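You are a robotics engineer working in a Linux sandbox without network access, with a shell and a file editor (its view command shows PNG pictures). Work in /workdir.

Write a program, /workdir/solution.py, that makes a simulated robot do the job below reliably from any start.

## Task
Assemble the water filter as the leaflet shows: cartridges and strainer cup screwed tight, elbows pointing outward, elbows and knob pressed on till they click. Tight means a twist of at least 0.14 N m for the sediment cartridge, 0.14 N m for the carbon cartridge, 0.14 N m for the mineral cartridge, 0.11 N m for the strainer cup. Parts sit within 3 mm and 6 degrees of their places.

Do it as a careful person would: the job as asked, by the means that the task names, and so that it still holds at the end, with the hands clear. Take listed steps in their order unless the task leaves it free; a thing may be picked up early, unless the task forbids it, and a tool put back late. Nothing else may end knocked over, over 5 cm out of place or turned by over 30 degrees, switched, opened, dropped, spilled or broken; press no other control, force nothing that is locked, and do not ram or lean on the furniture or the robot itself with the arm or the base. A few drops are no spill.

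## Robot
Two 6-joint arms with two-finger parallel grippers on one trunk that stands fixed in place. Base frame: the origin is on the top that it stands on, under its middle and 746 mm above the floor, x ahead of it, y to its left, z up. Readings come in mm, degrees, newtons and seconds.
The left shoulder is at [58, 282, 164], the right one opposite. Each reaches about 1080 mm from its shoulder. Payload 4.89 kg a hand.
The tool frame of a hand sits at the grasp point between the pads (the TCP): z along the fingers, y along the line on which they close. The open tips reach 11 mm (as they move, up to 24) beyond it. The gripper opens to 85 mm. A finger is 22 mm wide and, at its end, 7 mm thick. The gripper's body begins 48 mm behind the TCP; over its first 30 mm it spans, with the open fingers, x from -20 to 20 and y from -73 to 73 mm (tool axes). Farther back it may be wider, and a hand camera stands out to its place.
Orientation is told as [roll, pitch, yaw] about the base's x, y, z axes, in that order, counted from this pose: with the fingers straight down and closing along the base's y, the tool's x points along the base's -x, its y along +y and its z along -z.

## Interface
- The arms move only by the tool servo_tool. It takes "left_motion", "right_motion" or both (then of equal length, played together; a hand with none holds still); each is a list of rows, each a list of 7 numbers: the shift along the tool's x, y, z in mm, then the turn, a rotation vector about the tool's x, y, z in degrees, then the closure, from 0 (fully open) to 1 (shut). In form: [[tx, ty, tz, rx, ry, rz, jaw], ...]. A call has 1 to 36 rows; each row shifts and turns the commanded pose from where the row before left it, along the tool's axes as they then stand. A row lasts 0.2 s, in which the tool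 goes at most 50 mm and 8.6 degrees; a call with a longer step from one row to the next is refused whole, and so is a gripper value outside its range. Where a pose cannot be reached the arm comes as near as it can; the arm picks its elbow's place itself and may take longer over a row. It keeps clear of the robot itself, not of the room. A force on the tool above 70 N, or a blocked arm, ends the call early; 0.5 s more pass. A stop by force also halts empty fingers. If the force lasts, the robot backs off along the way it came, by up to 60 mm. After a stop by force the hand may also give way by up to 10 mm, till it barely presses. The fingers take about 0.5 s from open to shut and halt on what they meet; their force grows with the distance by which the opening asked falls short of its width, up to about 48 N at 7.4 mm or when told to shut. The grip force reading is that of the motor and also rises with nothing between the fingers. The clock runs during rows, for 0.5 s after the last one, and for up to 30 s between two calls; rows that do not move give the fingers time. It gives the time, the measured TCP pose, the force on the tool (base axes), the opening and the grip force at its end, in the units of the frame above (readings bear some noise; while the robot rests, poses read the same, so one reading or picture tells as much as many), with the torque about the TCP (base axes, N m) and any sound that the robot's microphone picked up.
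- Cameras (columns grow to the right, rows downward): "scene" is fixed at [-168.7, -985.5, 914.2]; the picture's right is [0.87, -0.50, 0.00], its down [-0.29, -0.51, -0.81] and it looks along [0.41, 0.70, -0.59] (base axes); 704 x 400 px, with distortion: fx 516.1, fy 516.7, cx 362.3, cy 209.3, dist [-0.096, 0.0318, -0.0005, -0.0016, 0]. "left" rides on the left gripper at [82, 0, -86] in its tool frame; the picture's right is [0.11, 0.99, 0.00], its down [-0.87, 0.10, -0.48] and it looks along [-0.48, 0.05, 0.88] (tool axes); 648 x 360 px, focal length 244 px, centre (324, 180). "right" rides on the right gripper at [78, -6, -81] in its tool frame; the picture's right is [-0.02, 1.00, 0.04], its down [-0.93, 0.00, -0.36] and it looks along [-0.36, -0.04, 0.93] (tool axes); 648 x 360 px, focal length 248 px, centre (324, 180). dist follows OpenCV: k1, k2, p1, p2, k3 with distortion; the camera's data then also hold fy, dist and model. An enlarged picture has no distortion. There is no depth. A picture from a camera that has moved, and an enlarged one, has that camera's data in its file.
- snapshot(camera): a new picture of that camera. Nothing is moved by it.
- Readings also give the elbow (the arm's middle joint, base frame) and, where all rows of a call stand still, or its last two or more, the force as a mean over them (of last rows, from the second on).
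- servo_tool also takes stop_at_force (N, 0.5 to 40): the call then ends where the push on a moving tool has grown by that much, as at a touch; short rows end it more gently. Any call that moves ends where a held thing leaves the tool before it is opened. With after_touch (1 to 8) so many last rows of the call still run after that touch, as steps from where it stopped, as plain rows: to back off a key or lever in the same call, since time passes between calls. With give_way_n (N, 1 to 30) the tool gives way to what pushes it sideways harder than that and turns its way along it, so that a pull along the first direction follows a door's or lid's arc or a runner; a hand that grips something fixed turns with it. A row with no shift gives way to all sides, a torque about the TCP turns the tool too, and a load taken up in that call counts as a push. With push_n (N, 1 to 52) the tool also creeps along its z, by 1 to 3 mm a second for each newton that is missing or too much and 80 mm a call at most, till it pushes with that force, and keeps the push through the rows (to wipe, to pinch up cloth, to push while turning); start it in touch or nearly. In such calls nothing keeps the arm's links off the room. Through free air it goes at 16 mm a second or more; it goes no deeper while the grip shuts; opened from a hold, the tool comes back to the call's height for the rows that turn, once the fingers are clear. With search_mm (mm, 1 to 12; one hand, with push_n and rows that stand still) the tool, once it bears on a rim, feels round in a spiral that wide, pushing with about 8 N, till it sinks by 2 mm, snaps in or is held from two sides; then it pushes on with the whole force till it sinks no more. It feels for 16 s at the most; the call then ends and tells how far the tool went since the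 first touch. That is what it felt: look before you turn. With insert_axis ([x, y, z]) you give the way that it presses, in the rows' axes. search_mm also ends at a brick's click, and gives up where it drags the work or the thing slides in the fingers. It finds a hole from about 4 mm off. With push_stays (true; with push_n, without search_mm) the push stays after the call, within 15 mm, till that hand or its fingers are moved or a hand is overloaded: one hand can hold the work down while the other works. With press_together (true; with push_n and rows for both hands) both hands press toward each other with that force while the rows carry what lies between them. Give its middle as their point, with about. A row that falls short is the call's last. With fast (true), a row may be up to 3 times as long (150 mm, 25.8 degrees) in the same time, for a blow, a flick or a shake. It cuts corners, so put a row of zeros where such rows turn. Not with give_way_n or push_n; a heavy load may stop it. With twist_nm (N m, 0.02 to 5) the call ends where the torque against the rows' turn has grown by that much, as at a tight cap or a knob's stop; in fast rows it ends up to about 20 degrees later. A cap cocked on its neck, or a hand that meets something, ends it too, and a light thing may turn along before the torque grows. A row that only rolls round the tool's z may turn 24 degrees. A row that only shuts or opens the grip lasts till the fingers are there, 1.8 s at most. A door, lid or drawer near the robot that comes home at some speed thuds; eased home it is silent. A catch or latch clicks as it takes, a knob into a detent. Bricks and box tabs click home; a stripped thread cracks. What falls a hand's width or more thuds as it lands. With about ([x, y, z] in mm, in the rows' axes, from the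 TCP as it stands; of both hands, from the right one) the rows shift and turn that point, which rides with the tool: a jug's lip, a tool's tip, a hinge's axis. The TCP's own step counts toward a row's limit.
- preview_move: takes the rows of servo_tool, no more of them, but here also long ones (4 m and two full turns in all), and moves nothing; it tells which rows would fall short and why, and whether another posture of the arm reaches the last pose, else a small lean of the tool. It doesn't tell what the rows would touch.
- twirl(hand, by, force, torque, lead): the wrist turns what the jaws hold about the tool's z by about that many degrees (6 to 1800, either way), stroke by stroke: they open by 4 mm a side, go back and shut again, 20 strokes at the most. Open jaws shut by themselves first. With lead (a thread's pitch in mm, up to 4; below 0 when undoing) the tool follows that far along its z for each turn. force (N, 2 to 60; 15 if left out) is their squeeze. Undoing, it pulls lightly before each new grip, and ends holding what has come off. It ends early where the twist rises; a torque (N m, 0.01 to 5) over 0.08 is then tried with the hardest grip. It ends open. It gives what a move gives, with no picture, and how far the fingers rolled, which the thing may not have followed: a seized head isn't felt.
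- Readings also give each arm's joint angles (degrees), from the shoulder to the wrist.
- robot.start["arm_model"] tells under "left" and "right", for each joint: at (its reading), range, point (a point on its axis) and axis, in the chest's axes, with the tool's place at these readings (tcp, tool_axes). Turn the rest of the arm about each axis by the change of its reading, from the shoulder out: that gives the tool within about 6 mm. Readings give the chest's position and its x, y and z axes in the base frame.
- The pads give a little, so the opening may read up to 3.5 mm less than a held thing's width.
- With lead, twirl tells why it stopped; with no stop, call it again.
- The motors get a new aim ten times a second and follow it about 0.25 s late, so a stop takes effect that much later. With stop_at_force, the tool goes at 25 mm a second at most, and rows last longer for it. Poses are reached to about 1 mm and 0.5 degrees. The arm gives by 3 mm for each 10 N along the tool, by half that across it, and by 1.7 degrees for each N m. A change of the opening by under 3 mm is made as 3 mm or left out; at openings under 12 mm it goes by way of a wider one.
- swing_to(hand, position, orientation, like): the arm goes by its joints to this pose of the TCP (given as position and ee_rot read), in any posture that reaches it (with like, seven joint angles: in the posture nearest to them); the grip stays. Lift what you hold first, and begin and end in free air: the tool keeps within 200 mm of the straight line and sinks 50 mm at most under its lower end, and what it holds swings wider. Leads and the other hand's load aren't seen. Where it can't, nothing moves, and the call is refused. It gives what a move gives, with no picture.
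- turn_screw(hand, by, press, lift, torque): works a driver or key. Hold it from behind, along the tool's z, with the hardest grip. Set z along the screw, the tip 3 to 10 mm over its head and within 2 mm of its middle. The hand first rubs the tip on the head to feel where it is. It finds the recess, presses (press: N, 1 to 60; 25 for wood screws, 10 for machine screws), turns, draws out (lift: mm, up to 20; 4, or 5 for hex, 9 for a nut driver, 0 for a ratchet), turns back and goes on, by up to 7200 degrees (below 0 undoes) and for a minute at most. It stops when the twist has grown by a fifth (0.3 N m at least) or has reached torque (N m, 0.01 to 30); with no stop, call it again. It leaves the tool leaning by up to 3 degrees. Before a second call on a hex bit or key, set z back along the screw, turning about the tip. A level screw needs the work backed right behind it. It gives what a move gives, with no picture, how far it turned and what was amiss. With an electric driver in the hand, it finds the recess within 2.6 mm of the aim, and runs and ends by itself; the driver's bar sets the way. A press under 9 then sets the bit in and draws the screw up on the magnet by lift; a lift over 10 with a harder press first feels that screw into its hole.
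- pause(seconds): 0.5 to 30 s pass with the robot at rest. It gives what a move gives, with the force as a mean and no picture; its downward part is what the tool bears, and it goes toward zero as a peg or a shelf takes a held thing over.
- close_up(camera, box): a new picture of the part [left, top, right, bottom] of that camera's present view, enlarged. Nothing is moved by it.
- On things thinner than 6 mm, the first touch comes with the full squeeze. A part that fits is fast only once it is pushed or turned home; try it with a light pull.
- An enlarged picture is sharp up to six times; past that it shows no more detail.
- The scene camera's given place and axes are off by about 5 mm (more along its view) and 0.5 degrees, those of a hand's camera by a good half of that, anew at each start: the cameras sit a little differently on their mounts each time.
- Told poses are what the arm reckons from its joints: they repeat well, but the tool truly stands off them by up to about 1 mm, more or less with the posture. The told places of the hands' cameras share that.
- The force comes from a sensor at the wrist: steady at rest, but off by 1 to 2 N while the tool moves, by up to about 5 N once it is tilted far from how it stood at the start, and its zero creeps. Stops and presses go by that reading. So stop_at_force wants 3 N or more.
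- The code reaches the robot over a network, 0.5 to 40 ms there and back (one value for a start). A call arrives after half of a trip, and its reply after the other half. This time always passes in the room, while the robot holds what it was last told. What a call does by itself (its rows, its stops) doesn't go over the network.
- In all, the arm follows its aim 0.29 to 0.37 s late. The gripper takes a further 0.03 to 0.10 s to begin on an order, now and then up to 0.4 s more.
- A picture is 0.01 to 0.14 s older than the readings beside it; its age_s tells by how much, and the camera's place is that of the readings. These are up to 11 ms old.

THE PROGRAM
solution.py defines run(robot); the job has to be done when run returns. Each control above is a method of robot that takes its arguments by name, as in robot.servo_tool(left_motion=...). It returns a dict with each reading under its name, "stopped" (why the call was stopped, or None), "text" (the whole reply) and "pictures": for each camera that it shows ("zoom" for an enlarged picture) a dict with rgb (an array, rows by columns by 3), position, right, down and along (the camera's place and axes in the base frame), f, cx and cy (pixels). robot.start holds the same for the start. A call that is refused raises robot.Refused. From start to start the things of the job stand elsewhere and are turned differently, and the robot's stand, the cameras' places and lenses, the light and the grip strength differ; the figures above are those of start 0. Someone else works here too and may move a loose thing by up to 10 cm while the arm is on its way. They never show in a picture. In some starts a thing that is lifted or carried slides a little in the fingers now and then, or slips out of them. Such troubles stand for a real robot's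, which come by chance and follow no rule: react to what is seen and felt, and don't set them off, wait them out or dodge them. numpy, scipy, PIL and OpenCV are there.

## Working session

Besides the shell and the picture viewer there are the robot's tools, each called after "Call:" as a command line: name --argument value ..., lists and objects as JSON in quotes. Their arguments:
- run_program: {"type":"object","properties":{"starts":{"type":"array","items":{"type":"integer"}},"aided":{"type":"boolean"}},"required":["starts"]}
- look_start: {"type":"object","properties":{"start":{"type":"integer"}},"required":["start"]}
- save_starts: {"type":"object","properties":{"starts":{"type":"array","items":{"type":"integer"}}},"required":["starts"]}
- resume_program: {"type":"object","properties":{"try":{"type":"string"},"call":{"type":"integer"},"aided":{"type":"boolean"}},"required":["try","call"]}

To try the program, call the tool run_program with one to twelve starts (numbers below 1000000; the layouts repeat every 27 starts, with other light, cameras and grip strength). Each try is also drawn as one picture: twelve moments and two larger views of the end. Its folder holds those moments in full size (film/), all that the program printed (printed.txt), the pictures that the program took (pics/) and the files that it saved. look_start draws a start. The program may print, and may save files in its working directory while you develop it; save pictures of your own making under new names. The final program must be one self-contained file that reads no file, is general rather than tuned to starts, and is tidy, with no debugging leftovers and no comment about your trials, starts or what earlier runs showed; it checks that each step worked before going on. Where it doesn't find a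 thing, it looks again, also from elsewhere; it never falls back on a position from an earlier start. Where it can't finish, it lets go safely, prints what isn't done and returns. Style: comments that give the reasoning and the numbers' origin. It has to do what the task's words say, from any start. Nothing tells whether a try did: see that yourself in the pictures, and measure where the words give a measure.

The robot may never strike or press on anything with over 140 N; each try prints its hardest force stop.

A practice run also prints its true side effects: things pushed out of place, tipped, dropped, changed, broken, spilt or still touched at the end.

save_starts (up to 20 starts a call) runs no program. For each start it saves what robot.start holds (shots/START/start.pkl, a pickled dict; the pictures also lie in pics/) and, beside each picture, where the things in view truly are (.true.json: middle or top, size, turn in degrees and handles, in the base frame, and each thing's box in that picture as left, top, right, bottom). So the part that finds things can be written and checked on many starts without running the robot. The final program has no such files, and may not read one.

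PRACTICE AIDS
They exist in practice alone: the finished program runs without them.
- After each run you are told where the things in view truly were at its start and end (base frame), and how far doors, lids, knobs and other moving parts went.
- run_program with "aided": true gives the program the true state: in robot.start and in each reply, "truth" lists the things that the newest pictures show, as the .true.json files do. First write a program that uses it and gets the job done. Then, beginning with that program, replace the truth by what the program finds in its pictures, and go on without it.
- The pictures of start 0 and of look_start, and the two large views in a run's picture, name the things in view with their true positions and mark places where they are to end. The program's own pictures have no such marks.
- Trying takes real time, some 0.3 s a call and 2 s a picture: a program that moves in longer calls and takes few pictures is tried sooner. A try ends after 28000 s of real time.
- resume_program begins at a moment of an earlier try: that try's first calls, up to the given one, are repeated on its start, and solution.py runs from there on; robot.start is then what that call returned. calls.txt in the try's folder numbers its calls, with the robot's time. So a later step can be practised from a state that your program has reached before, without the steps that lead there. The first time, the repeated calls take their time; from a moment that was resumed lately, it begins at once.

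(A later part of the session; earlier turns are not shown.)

```bash
cd /workdir && cat src/40_view.py
```

```text
# ---------------------------------------------------------------------------
# Pictures, and fitting shapes to them
# ---------------------------------------------------------------------------

def joined(pictures):
    """One picture from close-ups taken from one place: (tones, focal length, centre). Tones are
    logarithms, so that the close-ups' different exposures can be evened out where they overlap."""
    focal = min(picture["f"] for picture in pictures)
    corners = [(np.array([(0, 0), picture["rgb"].shape[1::-1]]) - [picture["cx"], picture["cy"]])
               * focal / picture["f"] for picture in pictures]
    low, high = np.min(corners, axis=(0, 1)), np.max(corners, axis=(0, 1))
    width, height = np.round(high - low).astype(int)
    tones = np.full((height, width, 3), np.nan, np.float32)
    gains = [np.zeros(3, np.float32)]
    for picture, (corner, _) in zip(pictures, corners):
        zoom = focal / picture["f"]
        placing = np.c_[zoom * np.eye(2), corner - low + (zoom - 1) / 2]
        tile = cv2.warpAffine(np.log(picture["rgb"] + np.float32(DARK)), placing, (width, height),
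                              borderValue=(np.nan,) * 3)
        overlap = (tones - tile)[np.isfinite(tones + tile)[..., 0]]
        if overlap.size:
            gains.append(np.median(overlap, axis=0))
        tones = np.where(np.isnan(tones), tile + gains[-1], tones)
    return tones - np.mean(gains, axis=0), focal, -low - 0.5


DARK = 30.0  # added before the logarithm, so that the grain in dark areas isn't blown up


CHANCE = 0.3  # how well a wrongly placed edge matches on average
HUES = {"red": (2, 22), "yellow": (45, 18), "green": (125, 35), "teal": (172, 32), "blue": (221, 20)}
PAINTS = [*HUES, "grey", "white", "black"]


def paint_evidence(rgb):
    """For each paint, how much each pixel speaks for (above zero) or against it. The limits are
    wide because light and colour cast vary; the edges decide, paints only tell like shapes apart."""
    def rising(values, low, high):
        return np.clip((values - low) / (high - low), 0, 1)

    hue, saturation, value = cv2.split(cv2.cvtColor(np.nan_to_num(rgb).clip(0), cv2.COLOR_RGB2HSV))
    vivid, pale = rising(saturation, 0.12, 0.3), rising(saturation * value / (value + 15), 0.38, 0.15)
    coloured = [vivid * rising(np.abs(wrapped(hue - middle)), spread + 8, spread - 8) - 0.4
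                for middle, spread in HUES.values()]
    plain = [pale, pale * rising(value, 50, 110), rising(value, 150, 70) * pale]
    return np.array(coloured + [0.7 * (paint - 0.7) for paint in plain], np.float16)


class Camera:
    """A hand's camera. Its mount and colour cast are corrected once it has seen the manifold."""

    def __init__(self, picture, tool):
        axes = np.c_[picture["right"], picture["down"], picture["along"]]
        self.mount = inverse(tool) @ pose(Rotation.from_matrix(axes).as_matrix(), picture["position"])
        self.focal, self.size = picture["f"], np.array(picture["rgb"].shape[1::-1])
        self.cast = np.ones(3, np.float32)


class View:
    """A picture from a hand's camera, with the solids of the robot that stood in its way."""

    def __init__(self, pictures, tool, camera, blockers):
        self.tones, self.focal, self.centre = joined(pictures)
        self.tool, self.camera, self.blockers = tool, camera, blockers
        smooth = cv2.GaussianBlur(self.tones, (5, 5), 0.8)
        dx, dy = (np.nan_to_num(cv2.Sobel(smooth, -1, *order, scale=1 / 8)) for order in ((1, 0), (0, 1)))
        # Gradients with their angle doubled: light-to-dark and dark-to-light then count alike.
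        doubled = cv2.GaussianBlur(np.dstack([(dx * dx - dy * dy).sum(axis=2), (2 * dx * dy).sum(axis=2)]),
                                   (3, 3), 0.6)
        steepness = np.linalg.norm(doubled, axis=2, keepdims=True) ** 0.5
        grain = max(3 * np.median(steepness[::4, ::4]), 0.025)
        self.slopes = doubled / (steepness * grain + 1e-9)  # length 1 for an edge just above the grain
        self.charts = {}

    def paints(self):
        smooth = cv2.GaussianBlur(self.tones, (5, 5), 0.8)
        return paint_evidence((np.exp(smooth) - np.float32(DARK)) / self.camera.cast)

    def chart(self, cell):
        """Evidence for edges of eight directions, then for each paint, in cells of so many pixels.
        Where edges run every way, as in print, none of them counts."""
        if cell not in self.charts:
            length = np.linalg.norm(self.slopes, axis=2)
            steep = np.array([cv2.dilate(2 * self.slopes @ way[:2].astype(np.float32) - length,
                                         np.ones((2 * cell + 1,) * 2, np.uint8))[::cell, ::cell]
                              for way in spokes(8)]).clip(0)
            edges = steep ** 2 / (steep ** 2 + 1)
            chart = np.r_[edges - np.maximum(edges.mean(axis=0), CHANCE), self.paints[:, ::cell, ::cell]]
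            chart[:, np.isnan(self.tones[::cell, ::cell, 0])] = 0
            self.charts[cell] = np.pad(np.round(100 * chart).astype(np.int8), ((0, 0), (1, 1), (1, 1)))
        return self.charts[cell]

    def frame(self):
        return self.tool @ self.camera.mount

    def pixels(self, points):
        local = carry(inverse(self.frame()), points)
        return local[..., :2] / np.maximum(local[..., 2:], 1) * self.focal + self.centre

    def contains(self, pixels):
        return np.all((pixels > 3) & (pixels < np.array(self.tones.shape[1::-1]) - 4), axis=-1)

    def spots_of(self, thing, others=()):
        """Which of the thing's paint spots show, and their pixels as an index (rows, columns)."""
        spots = thing.at(thing.shape.spots)
        hidden = Obstacles(self.blockers + thing.solids() + list(others)).hide(spots, self.frame()[:3, 3])
        shows = self.contains(self.pixels(spots)) & ~hidden
        return shows, tuple(self.pixels(spots[shows]).round().astype(int).T[::-1])

    def match(self, thing, reach, others):
        """Pairs the thing's edges with the picture's, looking about `reach` mm to each side.
        Gives the points, the directions across the edges, the offsets found and their trust."""
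        eye = self.frame()[:3, 3]
        points, directions, shows = thing.shape.outline(carry(inverse(thing.frame), [eye]) / thing.scale)
        points, directions = thing.at(points[shows]), directions[shows] @ thing.frame[:3, :3].T
        seen = self.contains(self.pixels(points))
        seen[seen] = ~Obstacles(self.blockers + others).hide(points[seen], eye, shrink=-1)
        if not seen.any():
            return np.zeros((0, 3)), np.zeros((0, 3)), np.zeros(0), np.zeros(0)
        points, directions = points[seen], directions[seen]
        across = unit(np.cross(points - eye, directions))
        pixel = np.mean((points - eye) @ self.frame()[:3, 2]) / self.focal  # in mm
        reach = max(reach, pixel)
        steps = np.arange(-math.ceil(4 * reach / pixel), math.ceil(4 * reach / pixel) + 1) * pixel / 1.5
        at = self.pixels(points)
        probes = at[:, None] + steps[:, None] * (self.pixels(points + across) - at)[:, None]
        u, v = unit(self.pixels(points + directions) - at).T
        slopes = cv2.remap(self.slopes, probes.astype(np.float32), None, cv2.INTER_CUBIC)
        aligned = slopes[..., 0] * (v * v - u * u)[:, None] - slopes[..., 1] * (2 * u * v)[:, None]
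        steep = np.maximum(2 * aligned - np.linalg.norm(slopes, axis=2), 0)  # zero from 30 degrees off
        before, peak, after = steep[:, :-2], steep[:, 1:-1], steep[:, 2:]
        is_peak = (peak > before) & (peak >= after)
        offsets = steps[1:-1] + is_peak * (steps[1] - steps[0]) * (after - before) / np.maximum(
            2 * (2 * peak - before - after), 1e-6)
        trust = is_peak * peak ** 2 / (peak ** 2 + 1) * np.exp(-0.5 * (offsets / reach) ** 2)
        best = np.arange(len(points)), trust.argmax(axis=1)
        return points, across, offsets[best], trust[best]


FREE = (4, 4, 4, 12, 12, 12, 0)
FLAT = (4, 4, 0, 0, 0, 3, 0)
FINE, COARSE = (3, 2, 1.5, 1, 0.7, 0.5, 0.3, 0.3), (6, 5, 4, 3, 2, 1.5, 1, 1)


def fit(thing, views, freedom=FREE, reaches=FINE, others=(), remount=False):
    """Moves the thing till its edges lie on those in the views. `freedom` tells how far it may be
    off: shifts, turns about the base's axes and scale. With `remount` the camera's place on the
    hand, which the views share, is corrected as well."""
    freedom = np.r_[freedom, np.repeat([3, 0.5], 3) * remount]
    gone = np.zeros(len(freedom))
    for reach in reaches:
        middle, normal, pull = thing.middle(), np.eye(len(freedom)), -gone
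        for view in views:
            points, across, offsets, trust = view.match(thing, reach, list(others))
            axes, eye = view.frame()[:3, :3], view.frame()[:3, 3]
            effect = freedom * np.c_[across, np.radians(np.cross(points - middle, across)),
                                     (across * (points - middle)).sum(axis=1),
                                     -across @ axes, -np.radians(np.cross(points - eye, across)) @ axes]
            weighted = effect.T * trust / (2 * reach) ** 2
            normal, pull = normal + weighted @ effect, pull + weighted @ offsets
        step = np.linalg.solve(normal, pull)
        gone += step
        shift, spin, (growth,), slide, swivel = np.split(step * freedom, [3, 6, 7, 10])
        frame = turned(thing.frame, rot(spin, np.linalg.norm(spin)), middle)
        thing = Thing(thing.shape, shifted(frame, shift + growth * (frame[:3, 3] - middle)), thing.scale * (1 + growth))
        views[0].camera.mount @= pose(rot(swivel, np.linalg.norm(swivel)), slide)
    return thing


def sweep(thing, frames, shifts, views, step, samples):
    """The evidence for the thing in each of the frames (rows), shifted by each shift (columns)."""
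    shape, axes, places = thing.shape, frames[:, :3, :3], frames[:, :3, 3]
    paints = np.array([8 + PAINTS.index(paint) for paint in shape.paints])
    scores = np.zeros((len(frames), len(shifts)), np.float32)
    # Within a patch of the table the thing shows much the same outline.
    patches = np.unique((shifts - shifts.min(axis=0)) // 130, axis=0, return_inverse=True)[1].ravel()
    for view, patch in itertools.product(views, np.unique(patches)):
        camera, here = view.frame(), shifts[patches == patch]
        sight = camera[:3, 3] - here.mean(axis=0)
        cell = max(1, round(0.5 * step * view.focal / camera[2, 3]))
        chart = view.chart(cell)
        eyes = np.einsum("fi,fij->fj", sight - places, axes) / thing.scale
        points, directions, shows = shape.outline(eyes)
        shows = np.c_[shows, shape.in_sight(shape.spots, eyes)]
        points = np.concatenate([points, np.broadcast_to(shape.spots, (len(frames), *shape.spots.shape))], axis=1)
        to_camera = axes.transpose(0, 2, 1) @ camera[:3, :3]
        points = thing.scale * points @ to_camera + ((places - sight) @ camera[:3, :3])[:, None]
        across = np.cross(points[:, :directions.shape[1]], directions @ to_camera)
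        layers = np.c_[np.round(np.arctan2(across[..., 1], across[..., 0]) * 8 / math.pi).astype(int) % 8,
                       np.tile(paints, (len(frames), 1))]
        # An even pick of what shows, weighted to stand for all of it.
        counts = shows.sum(axis=1)
        picks = np.take_along_axis(np.argsort(~shows, axis=1, kind="stable"),
                                   (np.outer(counts, np.arange(samples) + 0.5) / samples).astype(int), 1)
        lens = np.array([[view.focal, 0, view.centre[0] + 1.5 * cell], [0, view.focal, view.centre[1] + 1.5 * cell], [0, 0, cell]])
        moves = (lens @ camera[:3, :3].T @ (here - here.mean(axis=0)).T).astype(np.float32)
        for row, pick in enumerate(picks):
            u, v, depth = (lens @ points[row, pick].T).astype(np.float32)[:, :, None] + moves[:, None]
            cells = ((v / depth).clip(0, chart.shape[1] - 1).astype(np.int32) * chart.shape[2]
                     + (u / depth).clip(0, chart.shape[2] - 1).astype(np.int32))
            found = chart.take(cells + layers[row, pick, None] * chart[0].size)
            scores[row, patches == patch] += found.sum(axis=0, dtype=np.int32) * counts[row] / samples
    return scores


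def candidates(thing, turns, spots, views, step, count):
    """The likeliest placings of the thing, turned in one of these ways and resting on one of these
    spots, which lie `step` apart. A quick first pass leaves few spots for the thorough one."""
    frames = []
    for turn in turns:
        tipped = thing.moved_to(pose(turn))
        frames.append(pose(turn, -np.r_[tipped.middle()[:2], tipped.surface()[:, 2].min()]))
    frames = np.array(frames)
    if len(spots) > 1500:
        spots = spots[np.argsort(-sweep(thing, frames, spots, views, step, 24).max(axis=0))[:1500]]
    scores = sweep(thing, frames, spots, views, step, 120)
    alike = np.einsum("aij,bij->ab", frames[:, :3, :3], frames[:, :3, :3]) > 1 + 2 * math.cos(math.radians(35))
    for _ in range(count):
        row, column = np.unravel_index(scores.argmax(), scores.shape)
        yield thing.moved_to(shifted(frames[row], spots[column]))
        scores[np.ix_(alike[row], np.linalg.norm(spots - spots[column], axis=1) < 3 * step)] = -np.inf


class Sighting:
    """A fitted thing with the evidence for it: `weight` in all, which ranks rival fits, and
    `quality` per sample in sight. A coloured thing counts for nothing without its colour."""

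    def __init__(self, thing, views, others=(), reach=0.5):
        layers = np.array([PAINTS.index(paint) for paint in thing.shape.paints])
        evidence, colour = [np.zeros(20)], 0.0
        for view in views:
            shows, pixels = view.spots_of(thing, others)
            paints = view.paints[(layers[shows], *pixels)].astype(float)
            evidence += [view.match(thing, reach, list(others))[3] - CHANCE, paints]
            colour += paints[layers[shows] < len(HUES)].sum()
        evidence = np.concatenate(evidence) - (colour < 0)
        self.thing, self.weight, self.quality = thing, evidence.sum(), evidence.mean()


def best_fit(guesses, views, freedom=FREE, reaches=FINE, others=(), retries=0):
    """The best of the fits from these guesses. Since a fit can stick on a neighbouring edge, it is
    then retried from a little aside."""
    def attempt(guess):
        return Sighting(fit(guess, views, freedom, reaches, others), views, others, max(reaches[-1], 0.5))

    best = max(map(attempt, guesses), key=lambda sighting: sighting.weight)
    for nudge in np.random.default_rng(0).normal(0, 0.6, (retries, 6)) * freedom[:6]:
        frame = turned(best.thing.frame, rot(nudge[3:], np.linalg.norm(nudge[3:])), best.thing.middle())
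        rival = attempt(best.thing.moved_to(shifted(frame, nudge[:3])))
        if rival.weight > best.weight + 0.03 * abs(best.weight):
            best = rival
    return best


def colour_cast(thing, views):
    """How the camera tints the thing's white and grey faces, where they aren't overexposed."""
    colours = [np.full((1, 3), 100, np.float32)]
    for view in views:
        shows, pixels = view.spots_of(thing)
        colours.append(np.exp(view.tones[pixels][np.isin(thing.shape.paints, ["white", "grey"])[shows]]) - DARK)
    colours = np.concatenate(colours)
    colours = colours[colours.max(axis=1) < 245]
    return np.median(colours / colours.mean(axis=1, keepdims=True), axis=0)
```

```bash
cd /workdir && cat src/50_plan.py src/60_arms.py src/65_pilot.py
```

```text
# ---------------------------------------------------------------------------
# Choosing a hand, a grip and a place
# ---------------------------------------------------------------------------

HOVER = 65.0  # how far back along the fingers a hand waits and looks before it closes in
LIFT = 30.0  # loads rise and sink this far straight up and down
LEAST_GAP = 1.3  # the arm's and the cameras' errors together
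STANDING, LYING = 0, 90  # leans of a part


class Grip:
    """A way to hold a part: `hold` is the part's frame in the tool's. The fingertips reach `inset`
    beyond the point of its axis at `height`, and open by `slack` on each side."""

    def __init__(self, thing, turn, height, inset, slack):
        from_tips = (thing.scale * (thing.shape.surface - height * Z)) @ turn - inset * Z
        beyond_pad = np.maximum(np.abs(from_tips[:, 0]) - 11, np.abs(from_tips[:, 2] + 19) - 19)
        inner, pinched, outer = (np.r_[0, from_tips[beyond_pad < reach, 1]] for reach in (-1, 1, 3))
        self.width = np.ptp(pinched)
        self.is_sure = np.ptp(outer) - np.ptp(inner) < 3  # nothing that juts out is just caught or just missed
        self.opening = min(self.width + 2 * slack, FULL_OPENING)
        centring = np.array([0, -(pinched.min() + pinched.max()) / 2, tip_reach(self.width) - inset])
        self.hold = pose(turn.T, centring - thing.scale * height * turn[2])

    def tool(self, frame, back=0.0):
        """The tool's pose for the part in this frame, drawn back along the fingers."""
        return frame @ inverse(self.hold) @ pose(place=-back * Z)

    def passes_over(self, thing, room):
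        """Whether the open hand gets into this grip without touching the part."""
        part, gripper = Obstacles(thing.moved_to(self.hold).solids()), room.gripper(self.opening)
        return all(part.gap(gripper - [0, 0, back, 0]) > LEAST_GAP for back in (0, 12, 30))

    def fits_in(self, room, frame):
        """Whether there is room to come, close and lift; or, backward, to set down and leave."""
        stations = ([(self.tool(frame), self.width)]
                    + [(self.tool(frame, back), self.opening) for back in (0, HOVER, 12, 32)]
                    + [(shifted(self.tool(frame), up * Z), self.width) for up in (LIFT, LIFT / 2)])
        return all(room.gap_at(*station) >= LEAST_GAP for station in stations)


def grip_turn(roll, lean, flip):
    """The tool's axes in a part's: it closes across the part's axis, along its x turned by roll,
    and leans from pointing at the part's foot."""
    return rot(Z, roll) @ rot(X, lean) @ rot(Z, flip) @ DOWN


def top_grips(thing, slack):
    """Grips from straight above, as mounting wants them. An elbow is taken by its back and the end
    of its spout: only so does the hand fit beside the cartridges."""
    part = thing.shape
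    for roll in range(0, 360, 15 if part.spout is None else 180):
        yield Grip(thing, grip_turn(roll, 0, 90), part.grip_heights[0], part.inset, slack)


def slanted_grips(thing, slack, lean):
    """All other grips, best first, for a part that is to be set down at this lean. The hand
    should slant about as far one way when it takes it as the other way when it sets it down."""
    part, ground, options = thing.shape, thing.surface()[:, 2].min(), []
    rolls = range(0, 180, 15) if part.spout is None else (-8, 0, 8, 90)
    turns = [grip_turn(*angles) for angles in itertools.product(rolls, np.arange(-180, 180, 7.5), (90, -90))]
    ways = [(turn, height, rank) for turn in turns for rank, height in enumerate(part.grip_heights)]
    length = part.surface[:, 2].max()
    if length * thing.scale < FULL_OPENING - 2 * slack:  # end to end
        ways += [(rot(Z, roll) @ rot(X, flip), length / 2, 3) for roll in range(0, 360, 15) for flip in (90, -90)]
    for turn, height, rank in ways:
        across, closing, pointing = (thing.frame[:3, :3] @ turn).T
        skew, slant = abs(angle_between(closing, Z) - 90), angle_between(pointing, -Z)
        slant_after = angle_between(turn[:, 2], -upward(part, turn[:, 2], lean))
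        if skew < 32 and max(slant, slant_after) < 70:
            cost = skew / 12 + (slant ** 2 + slant_after ** 2) / 900 + 0.5 * rank
            # The fingertips' lowest corner stays 2 mm above what the part rests on.
            spare = thing.at(height * Z)[2] - ground - 2 - 11 * abs(across[2]) - 30 * abs(closing[2])
            deepest = min(part.inset, spare / abs(pointing[2]))
            options += [(cost + 0.2 * (part.inset - inset), turn, height, inset) for inset in np.arange(deepest, -2, -4)]
    grips = (Grip(thing, *option, slack) for _, *option in sorted(options, key=lambda option: option[0]))
    return (grip for grip in grips if grip.is_sure)


def upward(part, pointing, lean):
    """What is up, in the part's axes, once fingers that point this way have set it down."""
    if lean == STANDING:
        return Z
    if part.spout is None:
        return unit(-pointing * [1, 1, 0] + 1e-6 * X)
    return min(ELBOW_SIDES, key=lambda rest: rest[2] @ pointing)[2]


class Move:
    """A hand takes a part with a grip and brings it into the frame `goal`, which may be its seat.
    The other arm meanwhile rests with its first joint at `swivel`."""

    def __init__(self, stance, grip, goal, mounts):
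        (self.hand, self.swivel), self.grip, self.goal, self.mounts = stance, grip, goal, mounts


class Planner:
    """Finds the next move for one part. Only a part that stands can be taken from above and
    mounted, so any other is first stood up on a free place, or laid where that can be done."""

    def __init__(self, table, lenses, part):
        self.table, self.lenses, self.part, self.rooms = table, lenses, part, {}
        near = "left" if table.things[part].middle()[1] > 0 else "right"
        self.stances = [(hand, swivel) for swivel in (0, 35, -60) for hand in (near, OTHER[near])]
        self.places = {hand: list(itertools.islice(self.free_places(hand), 8)) for hand in HANDS}

    def room(self, stance, margin):
        if (stance, margin) not in self.rooms:
            things = self.table.obstacles(self.part, margin)
            self.rooms[stance, margin] = Room(stance[0], things, self.lenses, resting_joints(stance[1]))
        return self.rooms[stance, margin]

    def free_places(self, hand):
        """Places on the bare table, roomy and near ones first, out of the arms' own way."""
        places = lattice(np.arange(240, 620, 20), SIDE[hand] * np.arange(-100, 521, 20), [self.table.height()])
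        things = Obstacles(self.table.solids(self.part) + robot_stand())
        clear = np.minimum(things.distances(places + 5 * Z).min(axis=0),
                           Obstacles(self.table.walls()).distances(places).min(axis=0) - 120)
        worth = np.minimum(clear, 100) - 0.1 * np.linalg.norm(places - self.table.things[self.part].middle(), axis=1)
        worth[clear < 42] = -FAR
        while worth.max() > -FAR:
            place = places[worth.argmax()]
            yield place
            worth[np.linalg.norm(places - place, axis=1) < 70] = -FAR

    def placings(self, thing, hand, grip, lean):
        """Frames in which the part could be set down at this lean, the least turned first."""
        turn = thing.frame[:3, :3]
        turn = turn_onto(turn @ upward(self.part, grip.hold[2, :3], lean), Z) @ turn
        for place, yaw in itertools.product(self.places[hand], sorted(range(-180, 180, 30), key=abs)):
            tipped = thing.moved_to(pose(rot(Z, yaw) @ turn))
            yield shifted(tipped.frame, place - [*tipped.middle()[:2], tipped.surface()[:, 2].min()])

    def takes(self, thing, grips, stance, margin):
        room = self.room(stance, margin)
        return (grip for grip in grips if grip.fits_in(room, thing.frame) and grip.passes_over(thing, room))

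    def seatings(self, grip, stance):
        """The frames in which a part so held can be seated. Best are those that put the camera in
        front of the manifold, where it sees most of it."""
        seat, front = self.table.seated(self.part).frame, -self.table.things[MANIFOLD].frame[:3, 1]
        goals = [seat @ pose(rot(Z, yaw)) for yaw in range(0, 360 if self.part.spout is None else 1, 10)]
        goals.sort(key=lambda goal: -grip.tool(goal)[:3, 0] @ front)
        return (goal for goal in goals if grip.fits_in(self.room(stance, 0), goal))

    def mountings(self, thing, margin, slack):
        for stance in self.stances:
            moves = [Move(stance, grip, goal, True)
                     for grip in self.takes(thing, top_grips(thing, slack), stance, margin)
                     for goal in itertools.islice(self.seatings(grip, stance), 1)]
            yield from sorted(moves, key=lambda move: np.ptp(
                [joints_for(move.hand, move.grip.tool(frame))[5] for frame in (thing.frame, move.goal)]))

    def leads_on(self, thing, lean):
        """Whether a part set down like this could be taken further, with room to spare."""
        if lean == STANDING:
            return any(any(True for _ in self.seatings(grip, stance)) for stance in self.stances
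                       for grip in self.takes(thing, top_grips(thing, 6), stance, 8))
        grips = list(itertools.islice(slanted_grips(thing, 6, STANDING), 40))
        return any(any(self.takes(thing, grips, stance, 8)) for stance in self.stances[:2])

    def shiftings(self, thing, margin, slack, lean):
        for stance in self.stances:
            for grip in itertools.islice(self.takes(thing, slanted_grips(thing, slack, lean), stance, margin), 12):
                for goal in self.placings(thing, stance[0], grip, lean):
                    if grip.fits_in(self.room(stance, 8), goal) and self.leads_on(squared(thing.moved_to(goal)), lean):
                        yield Move(stance, grip, goal, False)
                        break

    def has_route(self, move):
        thing = self.table.things[self.part]
        ends = [joints_for(move.hand, shifted(move.grip.tool(frame), LIFT * Z)) for frame in (thing.frame, move.goal)]
        load = thing.moved_to(move.grip.hold).balls()
        return any(self.room((move.hand, move.swivel), 0).routes(*ends, move.grip.width, load))

    def moves(self):
        """Room round the fingers counts for more than saving a move."""
        thing = self.table.things[self.part]
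        for margin, slack in ((4, 6), (1.5, 4), (0, 3), (-4, 2.5)):
            if thing.lean() < 10:
                yield from filter(self.has_route, self.mountings(thing, margin, slack))
            for lean in (STANDING, LYING):
                yield from filter(self.has_route, self.shiftings(thing, margin, slack, lean))

# ---------------------------------------------------------------------------
# Driving the arms
# ---------------------------------------------------------------------------

ROWS_PER_CALL = 36
STIFFNESS = 3.3  # N for each mm that the arm gives along the tool
TOUCH, BUMP = 4.0, 8.0  # N, meant and unmeant; the reading wanders by up to 2 while the tool moves


class Setback(Exception):
    """A step did not work out; the caller gets clear, looks again and retries."""


class NoWay(Setback):
    """A hand can't get to a pose. Nothing has moved."""


class Arms:
    """The robot's controls and its latest readings."""

    def __init__(self, robot):
        self.robot = robot
        self.readings = dict(robot.start)
        self.asked_opening = {hand: min(self.opening(hand), FULL_OPENING) for hand in HANDS}

    def call(self, control, **arguments):
        try:
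            reply = getattr(self.robot, control)(**arguments)
        except self.robot.Refused as refusal:
            raise Setback(f"{control} was refused: {refusal}") from refusal
        self.readings.update(reply)
        return reply

    @staticmethod
    def expect_free(reply):
        if reply["stopped"]:
            raise Setback(reply["stopped"])

    def tool(self, hand):
        turn = Rotation.from_euler("xyz", self.readings[f"{hand}_ee_rot"], degrees=True)
        return pose(turn.as_matrix() @ DOWN, self.readings[f"{hand}_position"])

    def joints(self, hand):
        """Reckoned from the pose where that works, since the angles read to 0.1 degree only."""
        joints = joints_for(hand, self.tool(hand))
        return np.delete(self.readings[f"{hand}_joint angles"], 2) if joints is None else joints

    def opening(self, hand):
        return self.readings[f"{hand}_gripper_width"]

    def force(self, hand):
        return np.array(self.readings[f"{hand}_contact_force"])

    def torque(self, hand):
        return np.array(self.readings[f"{hand}_torque"])

    def rows(self, hand, poses):
        jaw = float(np.clip(1 - self.asked_opening[hand] / FULL_OPENING, 0, 1))
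        steps = [inverse(a) @ b for a, b in zip(poses, poses[1:])]
        return [np.r_[step[:3, 3], turn_vector(step[:3, :3]), jaw].tolist() for step in steps]

    def follow(self, hand, poses, still=2, **options):
        """Goes through the poses, the first being the present one. Rows are steps from the pose
        last commanded, so a few still rows let the arm settle till its reading equals that."""
        rows = self.rows(hand, list(poses) + [poses[-1]] * still)
        reply = {"stopped": None}
        for first in range(0, len(rows), ROWS_PER_CALL):
            motion = {f"{hand}_motion": rows[first:first + ROWS_PER_CALL]}
            reply = self.call("servo_tool", **motion, **options)
            if reply["stopped"]:
                break
        return reply

    def line(self, hand, goal, step=20.0, turn=6.0, **options):
        """Straight to a pose, by at most `step` mm and `turn` degrees a row."""
        return self.follow(hand, straight(self.tool(hand), goal, step, turn), **options)

    def shift(self, hand, by, step=20.0, **options):
        return self.line(hand, shifted(self.tool(hand), by), step, **options)

    def jaws(self, hand, opening):
        self.asked_opening[hand] = min(opening, FULL_OPENING)
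        return self.follow(hand, [self.tool(hand)])

    def reaches(self, hand, poses):
        """Whether the robot itself holds these poses, taken in turn from here, to be in reach."""
        picks = np.unique(np.linspace(0, len(poses) - 1, ROWS_PER_CALL).round().astype(int))
        rows = self.rows(hand, [self.tool(hand)] + [poses[i] for i in picks])
        return "fall short" not in self.call("preview_move", **{f"{hand}_motion": rows})["text"]


def straight(start, goal, step, turn):
    shift = goal[:3, 3] - start[:3, 3]
    spin = turn_vector(goal[:3, :3] @ start[:3, :3].T)
    count = max(1, math.ceil(max(np.linalg.norm(shift) / step, np.linalg.norm(spin) / turn)))
    return [pose(rot(spin, share * np.linalg.norm(spin)) @ start[:3, :3],
                 start[:3, 3] + share * shift) for share in np.linspace(0, 1, count + 1)]


def poses_along(hand, way, step=42.0, turn=8.0):
    """Tool poses a row apart along joint waypoints. The first and last row of each leg are
    halved, so that the arm neither jerks its load nor cuts the corner."""
    poses = [tool_pose(hand, way[0])]
    for start, goal in zip(way, way[1:]):
        shares = np.linspace(0, 1, 61)
        fine = [tool_pose(hand, start + share * (goal - start)) for share in shares]
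        steps = [inverse(a) @ b for a, b in zip(fine, fine[1:])]
        used = np.cumsum([0] + [max(np.linalg.norm(s[:3, 3]) / step,
                                    np.linalg.norm(turn_vector(s[:3, :3])) / turn) for s in steps])
        if used[-1] > 1e-3:
            marks = spaced(0, used[-1], 1)
            marks = np.unique(np.r_[marks[1:], marks[1] / 2, used[-1] - marks[1] / 2])
            poses += [tool_pose(hand, start + share * (goal - start))
                      for share in np.interp(marks, used, shares)]
    return poses


CRUISE = TALLEST + 55


class Pilot(Arms):
    """Takes the hands from place to place, round what is on the table."""

    def __init__(self, robot, table):
        super().__init__(robot)
        self.table = table
        self.cameras = {hand: Camera(robot.start["pictures"][hand], self.tool(hand)) for hand in HANDS}
        self.lenses = {hand: self.cameras[hand].mount[:3, 3].copy() for hand in HANDS}

    def room(self, hand, without=None, margin=0.0):
        return Room(hand, self.table.obstacles(without, margin), self.lenses, self.joints(OTHER[hand]))

    def draw_in(self):
        """The hands start out by the wall. They rise above the leaflet and come straight back."""
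        for hand in HANDS:
            tool = self.tool(hand)
            tool[2, 3] = max(tool[2, 3], 330)
            self.line(hand, tool)
            tool[:2, 3] = 400, SIDE[hand] * 270
            self.line(hand, tool, step=40)

    def travel(self, hand, goal, held=None):
        """Brings the tool to a pose. Since a part may have been moved unseen, an empty hand passes
        above them all, and any hand comes down among them by feel. A held part (told in the tool's
        frame) goes low, so that it can't fall far."""
        joints, cruise = joints_for(hand, goal), 0 if held else CRUISE
        room = self.room(hand, held and held.shape)
        ways = [] if joints is None else room.routes(self.joints(hand), joints, self.opening(hand), held and held.balls(), cruise)
        way = next((way for way in itertools.islice(ways, 8) if self.reaches(hand, poses_along(hand, way))), None)
        if way is None:
            raise NoWay(f"the {hand} hand finds no way")
        if held or goal[2, 3] < CRUISE - 20:
            self.expect_free(self.follow(hand, poses_along(hand, way[:-1]), still=0))
            self.expect_free(self.follow(hand, poses_along(hand, way[-2:], step=12), stop_at_force=BUMP))
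        else:
            self.expect_free(self.follow(hand, poses_along(hand, way), still=3))

    def park(self, hand, swivel=0):
        if np.abs(self.joints(hand) - resting_joints(swivel)).max() > 2:
            self.travel(hand, tool_pose(hand, resting_joints(swivel)))

    def aim(self, hand, eye, target, yaw):
        """Brings the camera to about this place, with the target in the part of its picture that
        the fingers leave free. Tells whether there was a way."""
        mount, sight = self.cameras[hand].mount, unit(np.subtract(target, eye))
        for nearer, more in itertools.product((0, 30, 60), (0, 15, -15, 30, -30, 60, -60)):
            turn = rot(Z, yaw + more) @ DOWN
            turn = turn_onto(turn @ mount[:3, :3] @ [0, -0.21, 1], sight) @ turn
            goal = pose(turn, eye + nearer * sight - turn @ mount[:3, 3])
            if self.room(hand).gap_at(goal, self.opening(hand)) > 5:
                with contextlib.suppress(NoWay):
                    self.travel(hand, goal)
                    return True
        return False

    def photograph(self, hand, points, grain):
        """A view of these points at `grain` mm a pixel, made of as many close-ups as that takes."""
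        camera, tool, other = self.cameras[hand], self.tool(hand), OTHER[hand]
        local = carry(inverse(tool @ camera.mount), points)
        pixels = local[:, :2] / np.maximum(local[:, 2:], 1) * camera.focal + camera.size / 2
        low, high = np.clip([pixels.min(axis=0), pixels.max(axis=0)], 0, camera.size)
        tile = camera.size / np.clip(local[:, 2].mean() / camera.focal / grain, 1, 6)
        counts = np.maximum(np.ceil((high - low - 2) / (tile - 2)), 1)  # tiles overlap by two pixels
        first = (low + high - 2 - counts * (tile - 2)) / 2
        corners = np.clip(first + (tile - 2) * lattice(*map(np.arange, counts)), 0, camera.size - tile)
        pictures = [self.call("close_up", camera=hand, box=np.r_[corner, corner + tile].round(2).tolist())["pictures"]["zoom"]
                    for corner in corners]
        links = arm_links(hand, self.joints(hand))[:4] + arm_links(other, self.joints(other))
        fingers = gripper_boxes(self.opening(hand), self.lenses[hand])[:-1]
        return View(pictures, tool, camera, [block(tool, low, high) for low, high, _ in fingers] + [rod(*link) for link in links])
```

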